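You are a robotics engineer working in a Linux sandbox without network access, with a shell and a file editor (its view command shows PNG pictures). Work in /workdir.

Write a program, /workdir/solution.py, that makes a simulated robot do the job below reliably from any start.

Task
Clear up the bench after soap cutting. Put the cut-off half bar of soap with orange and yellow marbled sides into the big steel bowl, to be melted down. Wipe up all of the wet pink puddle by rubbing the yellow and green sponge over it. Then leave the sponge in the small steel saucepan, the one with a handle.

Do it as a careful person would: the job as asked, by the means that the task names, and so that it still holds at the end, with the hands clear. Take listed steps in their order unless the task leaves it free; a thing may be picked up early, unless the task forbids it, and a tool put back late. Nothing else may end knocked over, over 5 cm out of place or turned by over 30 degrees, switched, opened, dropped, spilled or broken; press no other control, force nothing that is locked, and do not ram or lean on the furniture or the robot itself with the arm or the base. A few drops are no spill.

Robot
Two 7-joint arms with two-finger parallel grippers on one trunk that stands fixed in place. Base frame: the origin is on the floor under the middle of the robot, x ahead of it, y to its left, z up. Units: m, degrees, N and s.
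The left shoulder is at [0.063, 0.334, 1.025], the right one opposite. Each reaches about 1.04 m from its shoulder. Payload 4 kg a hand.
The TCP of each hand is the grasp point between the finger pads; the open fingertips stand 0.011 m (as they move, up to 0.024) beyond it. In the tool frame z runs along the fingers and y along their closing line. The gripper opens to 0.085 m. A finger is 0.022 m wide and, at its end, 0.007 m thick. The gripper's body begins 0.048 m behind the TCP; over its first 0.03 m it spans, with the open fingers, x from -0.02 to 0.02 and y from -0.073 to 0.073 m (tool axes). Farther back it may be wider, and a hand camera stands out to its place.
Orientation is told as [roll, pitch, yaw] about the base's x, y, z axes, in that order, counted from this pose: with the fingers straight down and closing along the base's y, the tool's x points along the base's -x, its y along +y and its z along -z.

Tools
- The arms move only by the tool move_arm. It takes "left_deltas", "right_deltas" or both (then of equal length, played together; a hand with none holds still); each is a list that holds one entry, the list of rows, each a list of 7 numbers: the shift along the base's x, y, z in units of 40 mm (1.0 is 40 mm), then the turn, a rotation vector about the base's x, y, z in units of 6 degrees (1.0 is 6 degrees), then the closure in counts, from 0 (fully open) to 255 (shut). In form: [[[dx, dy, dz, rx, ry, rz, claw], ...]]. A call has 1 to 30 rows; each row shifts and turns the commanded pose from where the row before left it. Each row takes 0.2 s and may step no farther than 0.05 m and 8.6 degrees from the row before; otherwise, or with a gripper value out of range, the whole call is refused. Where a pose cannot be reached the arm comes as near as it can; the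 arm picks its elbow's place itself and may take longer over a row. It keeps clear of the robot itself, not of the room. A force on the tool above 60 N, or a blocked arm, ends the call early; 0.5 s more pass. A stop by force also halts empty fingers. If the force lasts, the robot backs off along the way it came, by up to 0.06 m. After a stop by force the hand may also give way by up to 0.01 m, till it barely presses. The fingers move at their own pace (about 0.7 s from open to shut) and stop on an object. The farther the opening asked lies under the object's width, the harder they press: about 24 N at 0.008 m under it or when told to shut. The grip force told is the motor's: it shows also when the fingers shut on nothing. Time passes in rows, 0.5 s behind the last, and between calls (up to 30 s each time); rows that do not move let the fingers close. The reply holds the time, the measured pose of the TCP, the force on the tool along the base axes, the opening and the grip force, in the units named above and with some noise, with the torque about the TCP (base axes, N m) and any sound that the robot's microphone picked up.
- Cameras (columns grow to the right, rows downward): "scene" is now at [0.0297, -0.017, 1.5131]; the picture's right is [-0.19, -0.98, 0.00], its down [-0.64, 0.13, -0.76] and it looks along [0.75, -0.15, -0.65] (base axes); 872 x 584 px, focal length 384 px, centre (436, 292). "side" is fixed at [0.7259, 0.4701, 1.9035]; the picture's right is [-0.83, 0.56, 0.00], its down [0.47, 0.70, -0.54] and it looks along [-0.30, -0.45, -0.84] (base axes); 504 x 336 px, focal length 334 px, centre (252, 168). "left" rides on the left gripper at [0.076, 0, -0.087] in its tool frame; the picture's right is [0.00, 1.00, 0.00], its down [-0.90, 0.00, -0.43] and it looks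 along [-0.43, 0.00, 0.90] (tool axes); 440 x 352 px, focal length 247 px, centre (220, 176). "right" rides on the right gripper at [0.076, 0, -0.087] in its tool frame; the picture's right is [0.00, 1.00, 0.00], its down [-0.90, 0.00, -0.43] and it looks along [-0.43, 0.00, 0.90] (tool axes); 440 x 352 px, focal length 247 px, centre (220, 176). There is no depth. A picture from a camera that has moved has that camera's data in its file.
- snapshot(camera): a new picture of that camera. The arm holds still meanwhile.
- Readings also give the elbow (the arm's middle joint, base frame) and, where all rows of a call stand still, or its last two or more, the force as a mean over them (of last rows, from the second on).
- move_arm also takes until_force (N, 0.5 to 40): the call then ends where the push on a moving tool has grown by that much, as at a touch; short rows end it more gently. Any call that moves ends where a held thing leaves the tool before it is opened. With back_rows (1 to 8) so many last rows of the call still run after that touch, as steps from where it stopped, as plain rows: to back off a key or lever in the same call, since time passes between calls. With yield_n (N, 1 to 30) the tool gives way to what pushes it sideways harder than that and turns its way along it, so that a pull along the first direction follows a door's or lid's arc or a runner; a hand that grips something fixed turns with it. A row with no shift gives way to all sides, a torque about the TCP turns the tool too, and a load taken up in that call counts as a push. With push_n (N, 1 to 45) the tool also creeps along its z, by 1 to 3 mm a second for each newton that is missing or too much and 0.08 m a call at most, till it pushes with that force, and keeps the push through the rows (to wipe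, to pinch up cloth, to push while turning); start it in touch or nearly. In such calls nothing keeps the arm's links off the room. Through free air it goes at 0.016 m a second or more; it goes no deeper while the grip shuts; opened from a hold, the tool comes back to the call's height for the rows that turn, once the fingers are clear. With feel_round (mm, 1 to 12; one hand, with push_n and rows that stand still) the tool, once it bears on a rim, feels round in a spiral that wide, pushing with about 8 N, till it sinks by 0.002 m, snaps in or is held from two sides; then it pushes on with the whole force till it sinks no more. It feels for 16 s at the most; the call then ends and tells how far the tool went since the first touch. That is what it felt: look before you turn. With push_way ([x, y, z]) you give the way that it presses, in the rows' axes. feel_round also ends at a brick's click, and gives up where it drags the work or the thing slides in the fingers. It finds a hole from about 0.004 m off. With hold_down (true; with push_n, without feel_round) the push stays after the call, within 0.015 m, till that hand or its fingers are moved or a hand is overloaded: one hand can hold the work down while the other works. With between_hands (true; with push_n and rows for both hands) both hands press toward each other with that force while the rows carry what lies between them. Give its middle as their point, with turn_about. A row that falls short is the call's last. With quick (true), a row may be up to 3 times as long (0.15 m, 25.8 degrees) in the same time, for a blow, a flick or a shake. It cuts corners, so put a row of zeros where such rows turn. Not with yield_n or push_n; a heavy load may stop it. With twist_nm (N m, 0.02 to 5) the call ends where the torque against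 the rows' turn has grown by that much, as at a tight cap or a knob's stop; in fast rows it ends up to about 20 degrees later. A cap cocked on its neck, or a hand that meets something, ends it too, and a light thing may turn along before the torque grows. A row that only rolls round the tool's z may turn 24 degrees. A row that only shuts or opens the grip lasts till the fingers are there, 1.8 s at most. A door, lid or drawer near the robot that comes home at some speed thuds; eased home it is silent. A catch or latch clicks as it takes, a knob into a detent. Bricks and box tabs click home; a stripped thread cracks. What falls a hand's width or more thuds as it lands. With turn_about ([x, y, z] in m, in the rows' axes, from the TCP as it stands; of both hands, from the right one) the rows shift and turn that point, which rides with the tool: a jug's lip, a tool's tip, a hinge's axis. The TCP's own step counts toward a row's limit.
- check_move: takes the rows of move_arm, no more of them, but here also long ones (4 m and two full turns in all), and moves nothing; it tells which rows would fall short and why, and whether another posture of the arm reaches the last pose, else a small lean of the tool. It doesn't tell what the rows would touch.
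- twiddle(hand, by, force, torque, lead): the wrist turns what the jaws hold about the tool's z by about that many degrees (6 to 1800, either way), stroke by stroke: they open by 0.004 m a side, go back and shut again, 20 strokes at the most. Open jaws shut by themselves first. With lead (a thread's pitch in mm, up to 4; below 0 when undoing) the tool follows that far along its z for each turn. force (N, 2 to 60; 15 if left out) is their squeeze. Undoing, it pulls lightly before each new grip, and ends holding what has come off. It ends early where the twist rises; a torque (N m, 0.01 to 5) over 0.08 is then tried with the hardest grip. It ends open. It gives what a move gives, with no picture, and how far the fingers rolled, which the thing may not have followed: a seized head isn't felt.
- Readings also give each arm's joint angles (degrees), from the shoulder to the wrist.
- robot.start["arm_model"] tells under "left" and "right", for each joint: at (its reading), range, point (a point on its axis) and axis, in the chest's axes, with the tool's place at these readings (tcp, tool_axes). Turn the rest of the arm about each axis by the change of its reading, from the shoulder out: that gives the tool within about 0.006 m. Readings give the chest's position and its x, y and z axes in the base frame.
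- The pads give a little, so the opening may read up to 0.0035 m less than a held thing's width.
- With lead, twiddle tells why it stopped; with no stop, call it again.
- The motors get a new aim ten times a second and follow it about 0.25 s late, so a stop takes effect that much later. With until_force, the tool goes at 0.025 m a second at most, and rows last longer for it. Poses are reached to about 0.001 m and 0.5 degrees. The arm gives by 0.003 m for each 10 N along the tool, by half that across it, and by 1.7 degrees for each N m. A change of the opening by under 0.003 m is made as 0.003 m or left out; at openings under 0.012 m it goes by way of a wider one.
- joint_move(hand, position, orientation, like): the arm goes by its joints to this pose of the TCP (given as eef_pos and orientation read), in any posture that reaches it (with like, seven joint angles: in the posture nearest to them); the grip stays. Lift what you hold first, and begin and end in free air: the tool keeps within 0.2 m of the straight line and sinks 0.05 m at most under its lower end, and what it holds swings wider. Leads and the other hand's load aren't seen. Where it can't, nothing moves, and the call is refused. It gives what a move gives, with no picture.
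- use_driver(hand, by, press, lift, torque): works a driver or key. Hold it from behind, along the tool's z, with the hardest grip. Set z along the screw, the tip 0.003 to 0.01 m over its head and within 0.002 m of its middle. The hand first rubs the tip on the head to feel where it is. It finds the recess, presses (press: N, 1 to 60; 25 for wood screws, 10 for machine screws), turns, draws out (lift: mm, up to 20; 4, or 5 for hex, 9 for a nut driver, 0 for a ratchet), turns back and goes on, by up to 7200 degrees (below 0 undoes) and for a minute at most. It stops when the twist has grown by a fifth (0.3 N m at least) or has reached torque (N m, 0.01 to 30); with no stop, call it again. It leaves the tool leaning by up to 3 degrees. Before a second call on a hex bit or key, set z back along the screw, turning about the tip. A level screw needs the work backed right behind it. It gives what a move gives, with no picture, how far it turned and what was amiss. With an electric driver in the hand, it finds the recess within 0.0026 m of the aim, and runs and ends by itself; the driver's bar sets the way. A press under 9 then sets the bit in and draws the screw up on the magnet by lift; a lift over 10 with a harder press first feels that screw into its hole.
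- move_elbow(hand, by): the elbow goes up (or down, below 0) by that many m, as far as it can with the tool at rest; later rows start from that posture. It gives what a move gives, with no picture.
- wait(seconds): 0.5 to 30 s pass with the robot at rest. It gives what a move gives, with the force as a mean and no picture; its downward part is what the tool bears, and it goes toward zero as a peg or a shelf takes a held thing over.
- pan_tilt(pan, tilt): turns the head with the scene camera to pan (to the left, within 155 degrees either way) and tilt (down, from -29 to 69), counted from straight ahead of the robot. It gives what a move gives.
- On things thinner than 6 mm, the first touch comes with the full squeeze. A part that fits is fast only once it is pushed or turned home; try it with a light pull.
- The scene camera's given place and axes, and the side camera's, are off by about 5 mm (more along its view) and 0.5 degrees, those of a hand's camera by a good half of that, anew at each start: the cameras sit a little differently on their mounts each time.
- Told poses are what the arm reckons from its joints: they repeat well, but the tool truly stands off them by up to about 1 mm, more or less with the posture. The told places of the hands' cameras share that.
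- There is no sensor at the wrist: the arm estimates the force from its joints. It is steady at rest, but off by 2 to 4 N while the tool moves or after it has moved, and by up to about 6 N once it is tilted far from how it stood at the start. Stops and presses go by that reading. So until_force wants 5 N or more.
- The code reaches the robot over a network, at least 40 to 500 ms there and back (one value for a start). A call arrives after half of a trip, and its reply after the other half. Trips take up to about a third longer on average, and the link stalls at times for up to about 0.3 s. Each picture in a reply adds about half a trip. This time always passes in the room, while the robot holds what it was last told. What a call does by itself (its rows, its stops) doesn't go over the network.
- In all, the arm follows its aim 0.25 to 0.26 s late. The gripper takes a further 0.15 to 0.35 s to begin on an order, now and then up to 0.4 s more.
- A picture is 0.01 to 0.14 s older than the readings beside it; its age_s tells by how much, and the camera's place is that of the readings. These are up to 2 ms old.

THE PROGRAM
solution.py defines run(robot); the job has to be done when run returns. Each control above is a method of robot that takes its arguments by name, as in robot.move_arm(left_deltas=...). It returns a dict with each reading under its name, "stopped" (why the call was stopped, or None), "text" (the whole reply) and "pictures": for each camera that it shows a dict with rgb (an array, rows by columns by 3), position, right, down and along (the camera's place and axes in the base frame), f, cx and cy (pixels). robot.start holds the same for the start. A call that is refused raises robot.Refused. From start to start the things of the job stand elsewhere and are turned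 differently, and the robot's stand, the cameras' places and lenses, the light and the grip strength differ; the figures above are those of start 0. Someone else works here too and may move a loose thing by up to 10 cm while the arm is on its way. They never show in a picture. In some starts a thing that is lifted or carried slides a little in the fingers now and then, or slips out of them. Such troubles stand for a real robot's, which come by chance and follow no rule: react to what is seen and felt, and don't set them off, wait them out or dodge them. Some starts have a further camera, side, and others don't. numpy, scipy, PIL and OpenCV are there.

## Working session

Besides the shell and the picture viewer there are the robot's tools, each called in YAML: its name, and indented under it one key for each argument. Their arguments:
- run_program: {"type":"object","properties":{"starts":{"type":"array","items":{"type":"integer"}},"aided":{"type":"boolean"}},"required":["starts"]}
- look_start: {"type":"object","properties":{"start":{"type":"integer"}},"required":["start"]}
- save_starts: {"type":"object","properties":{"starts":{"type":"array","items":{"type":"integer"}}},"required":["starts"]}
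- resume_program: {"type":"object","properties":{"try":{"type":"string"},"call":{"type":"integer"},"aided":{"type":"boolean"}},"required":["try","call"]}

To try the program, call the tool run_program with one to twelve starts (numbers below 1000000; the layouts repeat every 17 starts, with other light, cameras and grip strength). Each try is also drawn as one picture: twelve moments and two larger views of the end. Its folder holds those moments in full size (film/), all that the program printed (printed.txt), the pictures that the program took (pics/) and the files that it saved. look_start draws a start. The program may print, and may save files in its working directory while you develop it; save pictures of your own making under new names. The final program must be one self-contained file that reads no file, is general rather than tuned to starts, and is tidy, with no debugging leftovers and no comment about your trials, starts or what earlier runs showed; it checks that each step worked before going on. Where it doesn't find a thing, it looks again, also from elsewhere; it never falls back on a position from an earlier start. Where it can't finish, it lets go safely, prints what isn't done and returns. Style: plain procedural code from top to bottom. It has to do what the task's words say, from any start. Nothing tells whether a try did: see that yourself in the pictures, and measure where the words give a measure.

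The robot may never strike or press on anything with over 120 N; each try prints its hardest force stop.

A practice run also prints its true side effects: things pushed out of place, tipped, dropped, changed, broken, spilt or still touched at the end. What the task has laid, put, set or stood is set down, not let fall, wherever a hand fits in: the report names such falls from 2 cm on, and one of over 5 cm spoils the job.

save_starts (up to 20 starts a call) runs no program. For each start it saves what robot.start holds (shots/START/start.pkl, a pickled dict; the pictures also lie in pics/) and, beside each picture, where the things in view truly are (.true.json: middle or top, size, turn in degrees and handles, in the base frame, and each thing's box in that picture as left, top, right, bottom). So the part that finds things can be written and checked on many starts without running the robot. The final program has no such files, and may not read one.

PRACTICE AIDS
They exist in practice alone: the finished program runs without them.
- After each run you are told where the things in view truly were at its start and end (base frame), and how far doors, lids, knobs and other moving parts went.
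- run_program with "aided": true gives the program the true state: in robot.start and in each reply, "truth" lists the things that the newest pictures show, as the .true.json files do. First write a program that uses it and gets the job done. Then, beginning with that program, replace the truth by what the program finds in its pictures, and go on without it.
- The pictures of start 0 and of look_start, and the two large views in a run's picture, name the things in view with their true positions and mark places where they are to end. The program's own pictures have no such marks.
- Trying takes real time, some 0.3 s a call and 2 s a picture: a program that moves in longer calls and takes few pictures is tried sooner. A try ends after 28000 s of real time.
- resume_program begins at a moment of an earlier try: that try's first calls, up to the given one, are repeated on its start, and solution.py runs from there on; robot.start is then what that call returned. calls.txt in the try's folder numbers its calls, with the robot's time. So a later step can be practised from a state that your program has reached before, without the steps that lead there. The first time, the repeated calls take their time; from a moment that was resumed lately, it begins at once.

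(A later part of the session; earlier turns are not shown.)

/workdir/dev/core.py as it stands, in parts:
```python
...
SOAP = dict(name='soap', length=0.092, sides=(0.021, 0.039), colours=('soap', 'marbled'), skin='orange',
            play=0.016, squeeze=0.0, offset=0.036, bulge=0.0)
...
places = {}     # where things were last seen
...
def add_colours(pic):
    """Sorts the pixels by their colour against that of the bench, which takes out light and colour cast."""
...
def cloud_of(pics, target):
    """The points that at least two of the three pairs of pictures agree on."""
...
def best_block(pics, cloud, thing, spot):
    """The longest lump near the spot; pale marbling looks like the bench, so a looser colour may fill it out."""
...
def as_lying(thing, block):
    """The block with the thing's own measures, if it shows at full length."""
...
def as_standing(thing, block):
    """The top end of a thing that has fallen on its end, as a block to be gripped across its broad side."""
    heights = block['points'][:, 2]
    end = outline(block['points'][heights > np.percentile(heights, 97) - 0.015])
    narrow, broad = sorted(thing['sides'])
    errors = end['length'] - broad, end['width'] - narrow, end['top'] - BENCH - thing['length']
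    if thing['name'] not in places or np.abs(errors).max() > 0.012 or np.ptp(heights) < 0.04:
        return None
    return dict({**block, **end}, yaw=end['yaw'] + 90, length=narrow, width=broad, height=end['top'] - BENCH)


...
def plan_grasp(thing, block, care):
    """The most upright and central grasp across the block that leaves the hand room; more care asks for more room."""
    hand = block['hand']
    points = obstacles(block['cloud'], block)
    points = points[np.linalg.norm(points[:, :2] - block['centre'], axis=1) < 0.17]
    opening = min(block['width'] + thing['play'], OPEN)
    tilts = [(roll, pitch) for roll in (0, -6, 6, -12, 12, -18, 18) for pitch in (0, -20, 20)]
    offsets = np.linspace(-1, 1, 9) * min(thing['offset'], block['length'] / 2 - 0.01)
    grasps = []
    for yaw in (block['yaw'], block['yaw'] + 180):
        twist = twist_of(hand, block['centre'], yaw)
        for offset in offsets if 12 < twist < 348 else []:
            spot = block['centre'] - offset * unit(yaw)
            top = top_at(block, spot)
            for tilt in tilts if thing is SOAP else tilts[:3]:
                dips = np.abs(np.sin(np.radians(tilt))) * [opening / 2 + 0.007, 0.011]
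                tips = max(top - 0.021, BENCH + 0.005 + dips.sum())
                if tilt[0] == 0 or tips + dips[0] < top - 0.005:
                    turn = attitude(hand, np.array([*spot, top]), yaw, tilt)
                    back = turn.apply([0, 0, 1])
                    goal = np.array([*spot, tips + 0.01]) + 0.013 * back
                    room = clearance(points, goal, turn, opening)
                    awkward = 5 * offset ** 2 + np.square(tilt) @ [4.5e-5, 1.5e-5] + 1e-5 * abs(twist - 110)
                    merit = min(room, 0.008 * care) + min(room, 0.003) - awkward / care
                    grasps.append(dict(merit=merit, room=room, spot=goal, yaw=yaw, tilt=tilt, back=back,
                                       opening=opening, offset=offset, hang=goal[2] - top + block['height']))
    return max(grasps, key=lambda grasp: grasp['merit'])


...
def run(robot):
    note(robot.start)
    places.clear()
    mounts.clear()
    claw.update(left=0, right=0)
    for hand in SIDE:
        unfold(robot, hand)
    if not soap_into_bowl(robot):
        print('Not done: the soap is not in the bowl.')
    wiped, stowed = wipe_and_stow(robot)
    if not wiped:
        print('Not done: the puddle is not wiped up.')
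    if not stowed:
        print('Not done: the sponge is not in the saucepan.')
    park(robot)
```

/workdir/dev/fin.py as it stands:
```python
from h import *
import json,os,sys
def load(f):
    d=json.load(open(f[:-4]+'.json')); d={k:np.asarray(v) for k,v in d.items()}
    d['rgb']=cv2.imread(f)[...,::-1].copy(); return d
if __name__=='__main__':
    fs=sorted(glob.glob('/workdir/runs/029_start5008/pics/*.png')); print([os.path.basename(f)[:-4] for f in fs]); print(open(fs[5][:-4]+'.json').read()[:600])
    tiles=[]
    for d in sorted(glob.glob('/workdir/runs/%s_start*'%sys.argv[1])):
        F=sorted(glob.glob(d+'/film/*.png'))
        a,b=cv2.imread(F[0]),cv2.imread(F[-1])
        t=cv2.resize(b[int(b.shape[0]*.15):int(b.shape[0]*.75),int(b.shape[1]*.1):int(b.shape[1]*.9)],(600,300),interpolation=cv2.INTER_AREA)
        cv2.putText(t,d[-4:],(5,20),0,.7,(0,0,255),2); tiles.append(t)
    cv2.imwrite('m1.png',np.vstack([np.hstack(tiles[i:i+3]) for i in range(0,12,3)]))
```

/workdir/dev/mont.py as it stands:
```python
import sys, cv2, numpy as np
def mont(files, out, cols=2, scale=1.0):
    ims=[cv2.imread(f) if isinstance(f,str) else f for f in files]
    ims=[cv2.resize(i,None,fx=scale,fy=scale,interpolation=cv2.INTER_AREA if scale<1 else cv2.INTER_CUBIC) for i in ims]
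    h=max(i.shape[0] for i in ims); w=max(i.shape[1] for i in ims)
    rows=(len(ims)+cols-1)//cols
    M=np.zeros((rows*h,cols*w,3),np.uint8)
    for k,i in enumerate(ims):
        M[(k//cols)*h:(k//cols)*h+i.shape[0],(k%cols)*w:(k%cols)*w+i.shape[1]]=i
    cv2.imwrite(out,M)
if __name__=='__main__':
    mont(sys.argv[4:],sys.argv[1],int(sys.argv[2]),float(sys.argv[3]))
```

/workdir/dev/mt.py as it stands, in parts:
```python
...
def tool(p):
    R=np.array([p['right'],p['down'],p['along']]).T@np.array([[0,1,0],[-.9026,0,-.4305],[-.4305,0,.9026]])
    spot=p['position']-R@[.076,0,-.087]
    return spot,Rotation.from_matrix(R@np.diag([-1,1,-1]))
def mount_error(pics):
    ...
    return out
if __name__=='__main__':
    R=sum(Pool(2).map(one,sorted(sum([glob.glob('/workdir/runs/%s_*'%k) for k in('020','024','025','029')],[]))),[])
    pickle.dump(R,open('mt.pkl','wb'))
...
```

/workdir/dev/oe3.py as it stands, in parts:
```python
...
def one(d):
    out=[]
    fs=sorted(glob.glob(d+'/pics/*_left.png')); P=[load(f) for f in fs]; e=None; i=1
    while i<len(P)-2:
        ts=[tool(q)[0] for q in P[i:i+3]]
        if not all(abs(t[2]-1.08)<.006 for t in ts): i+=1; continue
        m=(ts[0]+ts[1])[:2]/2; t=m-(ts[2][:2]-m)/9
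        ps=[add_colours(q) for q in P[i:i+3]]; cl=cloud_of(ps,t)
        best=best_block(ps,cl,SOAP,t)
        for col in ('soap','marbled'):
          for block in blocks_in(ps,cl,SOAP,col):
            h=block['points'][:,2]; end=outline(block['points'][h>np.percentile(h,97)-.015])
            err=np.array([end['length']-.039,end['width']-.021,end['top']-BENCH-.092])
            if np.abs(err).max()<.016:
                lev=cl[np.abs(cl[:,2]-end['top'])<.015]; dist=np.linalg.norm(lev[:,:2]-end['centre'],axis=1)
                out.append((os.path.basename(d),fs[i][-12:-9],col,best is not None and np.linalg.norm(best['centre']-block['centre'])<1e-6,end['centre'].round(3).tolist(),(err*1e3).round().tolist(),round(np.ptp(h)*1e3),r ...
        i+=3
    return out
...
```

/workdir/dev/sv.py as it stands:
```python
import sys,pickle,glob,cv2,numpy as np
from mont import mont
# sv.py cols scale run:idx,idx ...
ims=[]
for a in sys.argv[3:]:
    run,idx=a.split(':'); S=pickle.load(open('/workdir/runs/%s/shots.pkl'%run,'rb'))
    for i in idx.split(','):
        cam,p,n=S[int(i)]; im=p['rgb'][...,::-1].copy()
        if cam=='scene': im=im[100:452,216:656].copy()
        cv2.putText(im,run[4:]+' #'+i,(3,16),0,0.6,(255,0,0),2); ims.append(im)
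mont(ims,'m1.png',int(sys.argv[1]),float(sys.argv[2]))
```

```bash
cd /workdir/dev && python - <<'E'
s=open('core.py').read()
s=s.replace("np.abs(errors).max() > 0.012 or np.ptp(heights) < 0.04:","np.abs(errors).max() > 0.012:")
open('core.py','w').write(s)
s=s.replace("    places.clear()\n","    places.update(bowl=np.array([.616,.092]),soap=np.array([.496,.409]))\n")
open('../solution.py','w').write(s+open('tail.py').read())
E
sed -n 24,34p ../runs/030_start5004/calls.txt
```

```text
24 42.7 s move_arm
25 43.7 s move_arm
26 45.4 s move_arm
27 46.7 s move_arm
28 47.8 s move_arm
29 48.0 s snapshot
30 49.4 s move_arm
31 49.6 s snapshot
32 51.0 s move_arm
33 51.2 s snapshot
34 52.6 s move_arm
```

resume_program:
  try: "030_start5004"
  call: 28

```text
start 5004: the program ran to its end; ended at 263 s after 127 calls; force stops 0; side effects: honey soap on the floor; picture: runs/031_start5004/film.png
truly, at the start (base frame, m): marbled soap half bar middle [0.496, 0.409, 0.879], turned -90.0 degrees; steel mixing bowl middle [0.62, 0.09, 0.922], turned -90.0 degrees; sponge middle [0.536, -0.179, 0.876]; milk pan middle [0.558, -0.536, 0.909], turned -17.0 degrees; tar soap bar middle [0.54, 0.267, 0.9], turned -90.0 degrees; tar soap bar middle [0.536, 0.261, 0.873], turned -90.0 degrees
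truly, at the end (base frame, m): marbled soap half bar middle [0.118, 0.259, 0.011], turned -133.0 degrees; steel mixing bowl middle [0.62, 0.09, 0.922], turned -90.0 degrees; sponge middle [0.486, -0.514, 0.881]; milk pan middle [0.558, -0.536, 0.909], turned -17.0 degrees; plain soap bar middle [0.579, 0.423, 0.929], turned -90.0 degrees; clay soap bar middle [0.558, 0.564, 0.893], turned -90.0 degrees; plain soap bar middle [0.577, 0.44, 0.9], turned -90.0 degrees; clay soap bar middle [0.58, 0.564, 0.893], turned -90.0 degrees; rose soap bar middle [0.602, 0.565, 0.893], turned -90.0 degrees; plain soap bar middle [0.577, 0.441, 0.873], turned -90.0 degrees; rose soap bar middle [0.622, 0.564, 0.892], turned -90.0 degrees; sage soap bar middle [0.645, 0.46, 0.893], turned -90.0 degrees; rose soap bar middle [0.645, 0.564, 0.892], turned -90.0 degrees; tar soap bar middle [0.54, 0.267, 0.9], turned -90.0 degrees; sage soap bar middle [0.669, 0.459, 0.893], turned -90.0 degrees; charcoal soap bar middle [0.63, 0.349, 0.893], turned -90.0 degrees
truly, parts that move: press ram slides from 0 (shut) to 38 (open) mm: -0 at the start, -0 to -0 on the way, -0 at the end; press lever turns from 0 (shut) to 90 (open) degrees: -0 at the start, -0 to -0 on the way, -0 at the end; kitchen scale tare button slides from 0 (shut) to 2 (open) mm: -0 at the start, -0 to -0 on the way, -0 at the end
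Not done: the soap is not in the bowl.
```

```bash
cd /workdir/dev && python ev.py '031_*' | cut -c1-400; head -44 ../runs/031_start5004/out.txt | cut -c1-230; python sv.py 4 1 031_start5004:0,2,3,4,5,6,7,8
```

```text
031_start5004 G#2(r34 o0 l[0 0]) SLIP#4@1.029 NOPICK [heard: thud] NOBLOCK#7 NOBLOCK#11 G#29(r20 o0 l[0 0]) t900 t902 dry h-1 h-1 t908 put IN
  50.6 scan #0
  51.5 #-1 grip[0.085] -> None at [0.400 0.500 1.200] [ 0. -0. 90.] F[-0.  3.  0.] w0.085 f0 
  54.2 #-1 move[[0.531 0.408 1.080] 80.270] -> True at [0.531 0.409 1.081] [-0.  0. 80.] F[ 0.  0. -1.] w0.085 f0 
  56.4 #0 move[[0.462 0.420 1.080] 80.270] -> True at [0.464 0.419 1.080] [-0. -0. 80.] F[ 1.  1. -3.] w0.085 f0 
  58.6 #1 move[[0.504 0.458 1.080] 80.270] -> True at [0.504 0.458 1.080] [ 0. -0. 80.] F[ 1. -0.  0.] w0.085 f0 
  58.6 #2 mount_error[] -> [0.000 0.000 -0.001]
  58.6 #2 scan[[0.496 0.409]] -> [[{} {} {}] arr(89146, 3)]
  58.6 #2 best_block[[0.496 0.409]] -> {centre=[0.478 0.381] yaw=67 length=0.036 width=0.022 top=0.951}
  58.6 #2 measure[[0.496 0.409]] -> {centre=[0.478 0.381] yaw=157 length=0.021 width=0.039 top=0.951}
  58.6 #2 lies_in[] -> False
  58.6 #2 plan_grasp[] -> {room=0.034 spot=[0.478 0.381 0.953] yaw=157 tilt=[0 0] opening=0.055 offset=0.000}
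  63.1 #2 move[[0.478 0.381 1.060] 157] -> True at [0.478 0.381 1.060] [  0.   0. 157.] F[ 0. -0. -1.] w0.085 f0 
  64.6 #2 grip[0.055] -> None at [0.479 0.381 1.060] [  0.   0. 157.] F[ 0.  0. -1.] w0.055 f0 
  65.7 #2 move[[0.478 0.381 1.028] 157 [0 0]] -> True at [0.478 0.381 1.028] [  0.   0. 157.] F[-1.  0.  0.] w0.055 f0 
  65.7 #3 still_there[] -> True
  69.7 #3 move[[0.478 0.381 0.953] 157 [0 0]] -> True at [0.478 0.381 0.954] [  0.   0. 157.] F[-0.  1. -1.] w0.055 f0 
  69.7 #4 still_there[] -> True
  72.1 #4 grip[0.000] -> None at [0.478 0.381 0.954] [  0.   0. 157.] F[-0.  1. -2.] w0.038 f30 
  73.7 #4 move[[0.478 0.381 1.028] 157 [0 0]] -> False at [0.478 0.381 1.029] [ -0.   0. 157.] F[ 2. -0. -1.] w0.028 f0 stopped in row 5 (left hand): the held thing left the tool; the comman
  73.7 #4 pick[] -> None
  73.7 scan #5
  75.0 #4 move[[0.478 0.381 1.080]] -> True at [0.478 0.381 1.080] [ -0.   0. 157.] F[ 1.  1. -1.] w0.000 f25 heard: thud
  76.7 #4 grip[0.085] -> None at [0.478 0.381 1.080] [ -0.   0. 157.] F[ 1.  1. -1.] w0.085 f0 
  79.5 #4 move[[0.514 0.378 1.080] 76.907] -> True at [0.514 0.378 1.080] [ 0.  0. 77.] F[ 0. -0. -1.] w0.085 f0 
  81.3 #5 move[[0.445 0.393 1.080] 76.907] -> True at [0.446 0.394 1.080] [ 0. -0. 77.] F[-0.  0. -1.] w0.085 f0 
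  83.5 #6 move[[0.490 0.429 1.080] 76.907] -> True at [0.489 0.428 1.081] [ 0. -0. 77.] F[ 1.  1. -1.] w0.085 f0 
  83.5 #7 scan[[0.478 0.381]] -> [[{} {} {}] arr(75963, 3)]
  83.5 #7 best_block[[0.478 0.381]] -> None
  83.5 #7 measure[[0.478 0.381]] -> None
  86.7 #7 move[[0.400 0.500 1.200] 90] -> True at [0.401 0.501 1.199] [-0. -0. 90.] F[-0. -1. -2.] w0.085 f0 
  87.9 #8 peaks[] -> [[0.456 [0.552 0.590]] [0.379 [0.740 0.716]]]
  87.9 scan #9
  89.9 #8 grip[0.085] -> None at [0.401 0.501 1.199] [-0. -0. 90.] F[-0. -1. -2.] w0.085 f0 
  92.0 #8 move[[0.586 0.600 1.080] 97.854] -> True at [0.585 0.600 1.080] [ 0.  0. 98.] F[-1.  1. -0.] w0.085 f0 
  93.6 #9 move[[0.517 0.590 1.080] 97.854] -> True at [0.516 0.590 1.080] [-0. -0. 98.] F[ 1.  2. -1.] w0.085 f0 
  95.8 #10 move[[0.545 0.640 1.080] 97.854] -> True at [0.545 0.639 1.081] [ 0. -0. 98.] F[1. 1. 1.] w0.085 f0 
  95.8 #11 scan[[0.552 0.590]] -> [[{} {} {}] arr(79356, 3)]
  95.8 #11 best_block[[0.552 0.590]] -> None
  95.8 #11 measure[[0.552 0.590]] -> None
  99.2 #11 move[[0.400 0.500 1.200] 90] -> True at [0.401 0.501 1.199] [ 0.  0. 90.] F[ 1. -0. -0.] w0.085 f0 
 101.0 #12 peaks[] -> [[0.384 [0.716 -0.690]]]
 103.6 #13 peaks[] -> [[0.446 [0.542 0.554]] [0.326 [0.734 0.712]] [0.290 [0.718 -0.692]] [0.275 [0.858 0.314]]]
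 107.3 #13 move[[0.520 0.550 1.180] 55.560] -> True at [0.519 0.550 1.181] [ 0. -0. 56.] F[ 2.  1. -0.] w0.085 f0 
 107.3 #14 peaks[] -> [[0.591 [0.740 0.694]]]
```

View /workdir/dev/m1.png

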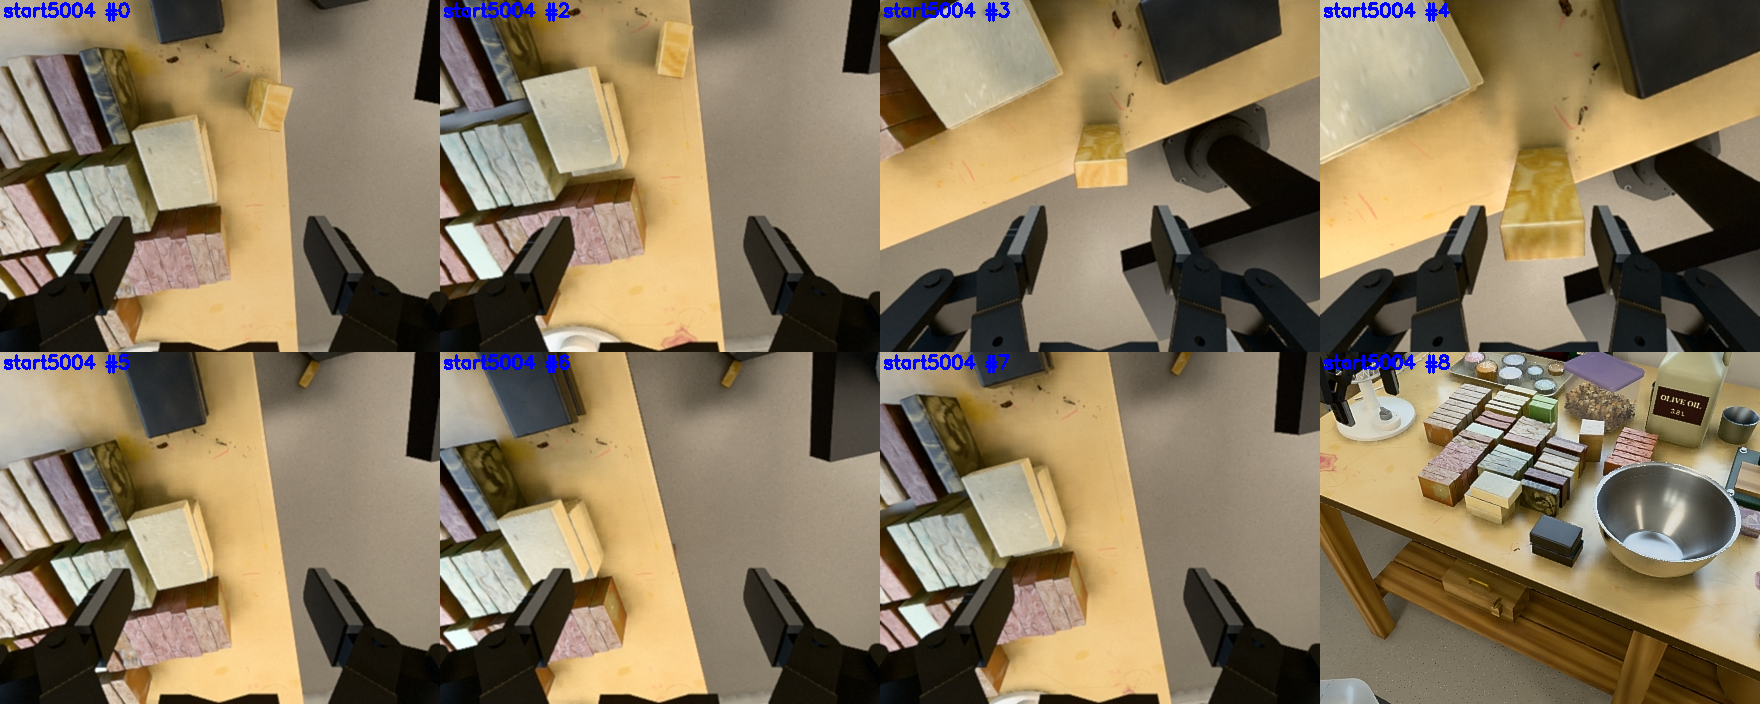

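```bash
cd /workdir/dev && cat > sl.py <<'E'
import glob,re,os,json,numpy as np
def TT(s,name):
    for f in glob.glob('/workdir/shots/%d/pics/*.true.json'%(s%17)):
        for t in (lambda j:j if isinstance(j,list) else j.get('things',j))(json.load(open(f))):
            if t['name']==name: return np.array(t['centre'][:2])
n=0;ns=0
for d in sorted(glob.glob('/workdir/runs/*_start*')):
    if int(os.path.basename(d)[:3])<14 or not os.path.exists(d+'/out.txt'): continue
    L=open(d+'/out.txt').read().split('\n'); s=int(d.split('start')[1]); g=None; pend=None; n+=1; k=0
    for l in L:
        if 'plan_grasp' in l and 'spot=' in l:
            if pend: print(pend,'-> ?'); pend=None
            g=dict(re.findall(r'(\w+)=(\[.*?\]|\S+?)[ }]',l)); gs=np.array(g['spot'][1:-1].split(),float); fresh=True
        if g and 'left the tool' in l and fresh:
            at=np.array(re.search(r' at \[(.*?)\]',l).group(1).split(),float); fresh=False; k+=1
            c=np.array(m0[0].split(),float)
            pend='%-14s from %s top%s off%3d tilt%s  at %s'%(os.path.basename(d),c,m0[2][2:],float(g['offset'])*1e3,g['tilt'],((at-gs)*1e3).round().astype(int))
        m=re.search(r'measure\[.*-> \{centre=\[(.*?)\] yaw=(\S+) .*top=([\d.]+)',l)
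        if m:
            if pend: print(pend,'-> d',((np.array(m[1].split(),float)-c)*1e3).round().astype(int),'top',m[3]); pend=None
            m0=m.groups()
    ns+=k>0
print(n,ns)
E
python sl.py
```

```text
Traceback (most recent call last):
  File "/workdir/dev/sl.py", line 17, in <module>
    pend='%-14s from %s top%s off%3d tilt%s  at %s'%(os.path.basename(d),c,m0[2][2:],float(g['offset'])*1e3,g['tilt'],((at-gs)*1e3).round().astype(int))
                                                                                                            ~^^^^^^^^
KeyError: 'tilt'
```

```bash
cd /workdir/dev && sed -i "s/g\['tilt'\]/g.get('tilt','')/" sl.py && python sl.py
```

```text
014_start4     from [0.444 0.457] top899 off  0 tilt  at [-7  3 73] -> d [-1 15] top 0.899
015_start1     from [0.43  0.474] top899 off 18 tilt[0 0]  at [ 0  0 75] -> d [-1 -8] top 0.899
015_start14    from [0.535 0.477] top899 off 18 tilt[0 0]  at [ 0  0 65] -> d [ -5 -10] top 0.899
015_start14    from [0.53  0.467] top899 off  9 tilt[0 0]  at [ 0  0 65] -> d [-3 -5] top 0.899
016_start29    from [0.544 0.458] top899 off  0 tilt[-6 0]  at [-7  3 74] -> d [ 3 15] top 0.899
017_start0     from [0.491 0.445] top899 off  0 tilt[0 0]  at [ 0  0 73] -> d [ 1 -1] top 0.899
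017_start0     from [ 0.534 -0.272] top892 off  0 tilt[0 0]  at [121  56 189] -> d [131  48] top 0.892
017_start10    from [0.465 0.404] top899 off  0 tilt[0 0]  at [ 28 -58 163] -> d [ 19 -65] top 0.899
017_start10    from [ 0.49 -0.2 ] top892 off  0 tilt[0 0]  at [ 0  0 96] -> d [-1  1] top 0.892
017_start13    from [0.45 0.45] top899 off 18 tilt[-6 0]  at [  5 -62 164] -> d [ -3 -65] top 0.899
017_start13    from [ 0.457 -0.183] top892 off  0 tilt[0 0]  at [162  67  47] -> d [158  61] top 0.892
017_start16    from [0.487 0.546] top899 off  0 tilt[0 0]  at [  66 -221  174] -> d [  70 -219] top 0.946
017_start16    from [ 0.533 -0.113] top892 off  0 tilt[0 0]  at [ 21   4 166] -> d [24 17] top 0.892
017_start2     from [0.442 0.402] top899 off  0 tilt[0 0]  at [ 24 -63 165] -> d [ -6 -31] top 0.881
017_start2     from [ 0.441 -0.109] top892 off  0 tilt[0 0]  at [188 -35   8] -> d [  63 -176] top 0.892
017_start4     from [0.444 0.458] top899 off  0 tilt[-6 0]  at [  43 -126  171] -> d [  41 -119] top 0.953
017_start4     from [0.485 0.339] top953 off  0 tilt[0 0]  at [ 0  0 74] -> d [-32  66] top 0.881
017_start4     from [ 0.442 -0.145] top892 off  0 tilt[0 0]  at [138  52   6] -> d [  21 -410] top 0.902
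017_start6     from [0.493 0.41 ] top899 off  9 tilt[0 0]  at [  72 -189  176] -> d [  42 -590] top 0.892
017_start6     from [ 0.535 -0.18 ] top892 off  0 tilt[0 0]  at [112  49 166] -> d [111  54] top 0.892
017_start9     from [0.489 0.443] top899 off 18 tilt[0 0]  at [  0   0 117] -> d [ 8 -1] top 0.899
017_start9     from [ 0.649 -0.237] top892 off  0 tilt[0 0]  at [ 14  84 167] -> d [12 85] top 0.892
018_start11    from [0.462 0.676] top899 off 27 tilt[6 0]  at [-5  3 45] -> d [ 1 13] top 0.899
018_start11    from [ 0.437 -0.14 ] top892 off  0 tilt[0 0]  at [ -1  -1 166] -> d [ -7 -16] top 0.892
018_start12    from [0.529 0.519] top899 off  0 tilt[0 0]  at [  0   0 138] -> d [-1  1] top 0.899
018_start12    from [0.528 0.52 ] top899 off  9 tilt[-6 0]  at [-6  3 65] -> d [3 7] top 0.899
018_start12    from [ 0.575 -0.093] top892 off  0 tilt[0 0]  at [148  25   7] -> d [ -27 -162] top 0.892
018_start16    from [0.496 0.459] top899 off 27 tilt[-6 0]  at [  78 -176  176] -> d [  38 -573] top 0.892
018_start16    from [ 0.534 -0.114] top892 off  0 tilt[0 0]  at [ 22   7 166] -> d [32 24] top 0.892
018_start21    from [0.45 0.46] top899 off 18 tilt[-6 0]  at [-4  1 44] -> d [ 1 -2] top 0.899
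018_start21    from [ 0.448 -0.144] top892 off  0 tilt[0 0]  at [ 20   7 166] -> d [13 24] top 0.892
018_start3     from [0.435 0.472] top899 off 18 tilt[0 0]  at [  60 -156  170] -> d [ -13 -138] top 0.881
018_start3     from [ 0.539 -0.276] top892 off  0 tilt[0 0]  at [ 30 150   6] -> d [  27 -302] top 0.902
018_start7     from [0.529 0.396] top899 off 18 tilt[0 0]  at [  1   0 117] -> d [ 2 -5] top 0.899
018_start7     from [ 0.551 -0.241] top892 off  0 tilt[0 0]  at [142  27   6] -> d [ 141 -356] top 0.892
018_start8     from [0.494 0.529] top899 off  9 tilt[0 0]  at [  56 -198  172] -> d [  25 -742] top 0.892
018_start8     from [ 0.519 -0.213] top892 off  0 tilt[0 0]  at [ -1   0 142] -> d [ -5 -12] top 0.892
018_start9     from [0.498 0.459] top899 off 27 tilt[-6 0]  at [ -8   3 158] -> d [-11 -20] top 0.899
018_start9     from [ 0.634 -0.241] top892 off  0 tilt[0 0]  at [ -2 129   4] -> d [ -65 -232] top 0.892
024_start3001  from [0.493 0.46 ] top899 off 18 tilt[-6 0]  at [-7  3 74] -> d [-11 -17] top 0.899
024_start3007  from [0.495 0.412] top899 off 27 tilt[-6 0]  at [-7  3 74] -> d [-10 -12] top 0.899
025_start4015  from [0.445 0.501] top899 off-18 tilt[0 0]  at [-1 -1 75] -> d [-5 -5] top 0.899
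025_start4015  from [0.44  0.496] top899 off 18 tilt[0 0]  at [-1  0 75] -> d [-26 -18] top 0.899
025_start4015  from [0.414 0.478] top899 off  0 tilt[0 0]  at [ 0  0 61] -> d [2 2] top 0.899
025_start4015  from [0.416 0.48 ] top899 off  0 tilt[0 0]  at [ -1   0 155] -> d [41 30] top 0.881
025_start4016  from [0.464 0.542] top899 off -9 tilt[-6 0]  at [-5  1 53] -> d [-1  2] top 0.899
025_start4019  from [0.529 0.399] top899 off  0 tilt[-6 0]  at [-7  3 76] -> d [26 44] top 0.899
030_start5004  from [0.496 0.409] top899 off 27 tilt[-6 0]  at [-8  2 77] -> d [  40 -588] top 0.892
030_start5008  from [0.467 0.408] top899 off  9 tilt[0 0]  at [  0  -1 159] -> d [ 0 41] top 0.899
031_start5004  from [0.478 0.381] top951 off  0 tilt[0 0]  at [ 0  0 76] -> d [  59 -560] top 0.892
86 28
```

```bash
cd /workdir/dev && cat > go.py <<'E'
from mt import *
import inspect
src=inspect.getsource(core.plan_grasp)
V={}
for name,rep in (('now',[]),('w10',[('5 * offset','10 * offset')]),('w15',[('5 * offset','15 * offset')]),('w10,6',[('5 * offset','10 * offset'),('0.008 * care','0.006 * care')])):
    t=src
    for a,b in rep: t=t.replace(a,b)
    g=dict(vars(core)); exec(t,g); V[name]=g['plan_grasp']
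def one(d):
    s=int(d.split('start')[1]); fs=sorted(glob.glob(d+'/pics/*_left.png')); P=[load(f) for f in fs]
    for i in range(1,len(P)-4):
        ts=[tool(q)[0] for q in P[i:i+3]]
        if not all(abs(t[2]-1.08)<.006 for t in ts): continue
        m=(ts[0]+ts[1])[:2]/2; t=m-(ts[2][:2]-m)/9
        e,_=mount_error(P[i:i+3]); ps=[add_colours(dict(q,position=q['position']+tool(q)[1].apply(e))) for q in P[i:i+3]]
        b=best_block(ps,cloud_of(ps,t),SOAP,t); b=b and as_lying(SOAP,b)
        if not b: continue
        b['hand']='left'; places.clear(); r=[]
        for name,f in V.items():
            g=f(SOAP,b,1); r.append((round(g['room']*1e3),round(g['offset']*1e3),*g['tilt']))
        return s,r
if __name__=='__main__':
    R=[r for r in Pool(2).map(one,sorted(sum([glob.glob('/workdir/runs/%s_*'%k) for k in('024','025','029')],[]))) if r]
    for k,name in enumerate(V):
        A=np.array([r[1][k] for r in R]); print(name,'room',np.percentile(A[:,0],[0,10,50]),'offsets',dict(zip(*[x.tolist() for x in np.unique(np.abs(A[:,1]),return_counts=True)])),'roll',dict(zip(*[x.tolist() for x in np.unique(np.abs(A[:,2]),return_counts=True)])),'pitch',(A[:,3]!=0).sum())
    for s,r in R:
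        if abs(r[0][1])>20: print(s,r)
E
PR=2000 CL=1.5 python go.py
```

```text
now room [3. 5. 7.] offsets {0: 6, 9: 11, 18: 10, 27: 8, 36: 1} roll {0: 9, 6: 27} pitch 0
w10 room [2. 4. 7.] offsets {0: 11, 9: 12, 18: 13} roll {0: 8, 6: 27, 12: 1} pitch 2
w15 room [2.  3.5 7. ] offsets {0: 13, 9: 19, 18: 4} roll {0: 6, 6: 27, 12: 3} pitch 4
w10,6 room [2.  4.  5.5] offsets {0: 14, 9: 11, 18: 11} roll {0: 10, 6: 25, 12: 1} pitch 1
3007 [(7, 27, -6, 0), (4, 9, -6, 0), (4, 9, -6, 0), (4, 9, -6, 0)]
3009 [(7, 27, -6, 0), (4, 18, -6, 0), (4, 0, -12, 0), (4, 18, -6, 0)]
404 [(4, 36, -6, 0), (3, 9, -12, 0), (3, 9, -12, 0), (3, 9, -12, 0)]
4012 [(7, 27, -6, 0), (5, 18, -6, 0), (5, 18, -6, 0), (5, 18, -6, 0)]
4016 [(7, 27, -6, 0), (4, 18, -6, 0), (7, 9, -6, -20), (4, 18, -6, 0)]
4018 [(7, 27, -6, 0), (8, 18, 0, -20), (7, 9, -6, -20), (4, 18, -6, 0)]
5004 [(6, 27, -6, 0), (8, 18, 0, -20), (6, 9, -6, -20), (6, 9, -6, -20)]
5007 [(7, 27, -6, 0), (5, 18, -6, 0), (2, 9, -6, 0), (5, 18, -6, 0)]
5010 [(7, 27, -6, 0), (2, 9, -6, 0), (2, 9, -6, 0), (2, 9, -6, 0)]
```

```bash
cd /workdir/dev && sed -i 's/awkward = 5 \* offset/awkward = 10 * offset/; s/min(room, 0.008 \* care)/min(room, 0.006 * care)/' core.py && diff core_v29.py core.py | grep -c '^[<>]'; grep -n "awkward" core.py; cp core.py core_v32.py; cp core.py ../solution.py; awk 'length>120' ../solution.py | wc -l; md5sum ../solution.py
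```

```text
54
633:                    awkward = 10 * offset ** 2 + np.square(tilt) @ [4.5e-5, 1.5e-5] + 1e-5 * abs(twist - 110)
634:                    merit = min(room, 0.006 * care) + min(room, 0.003) - awkward / care
0
7fbe34695ee631c59713cde78a9b4d39  ../solution.py
```

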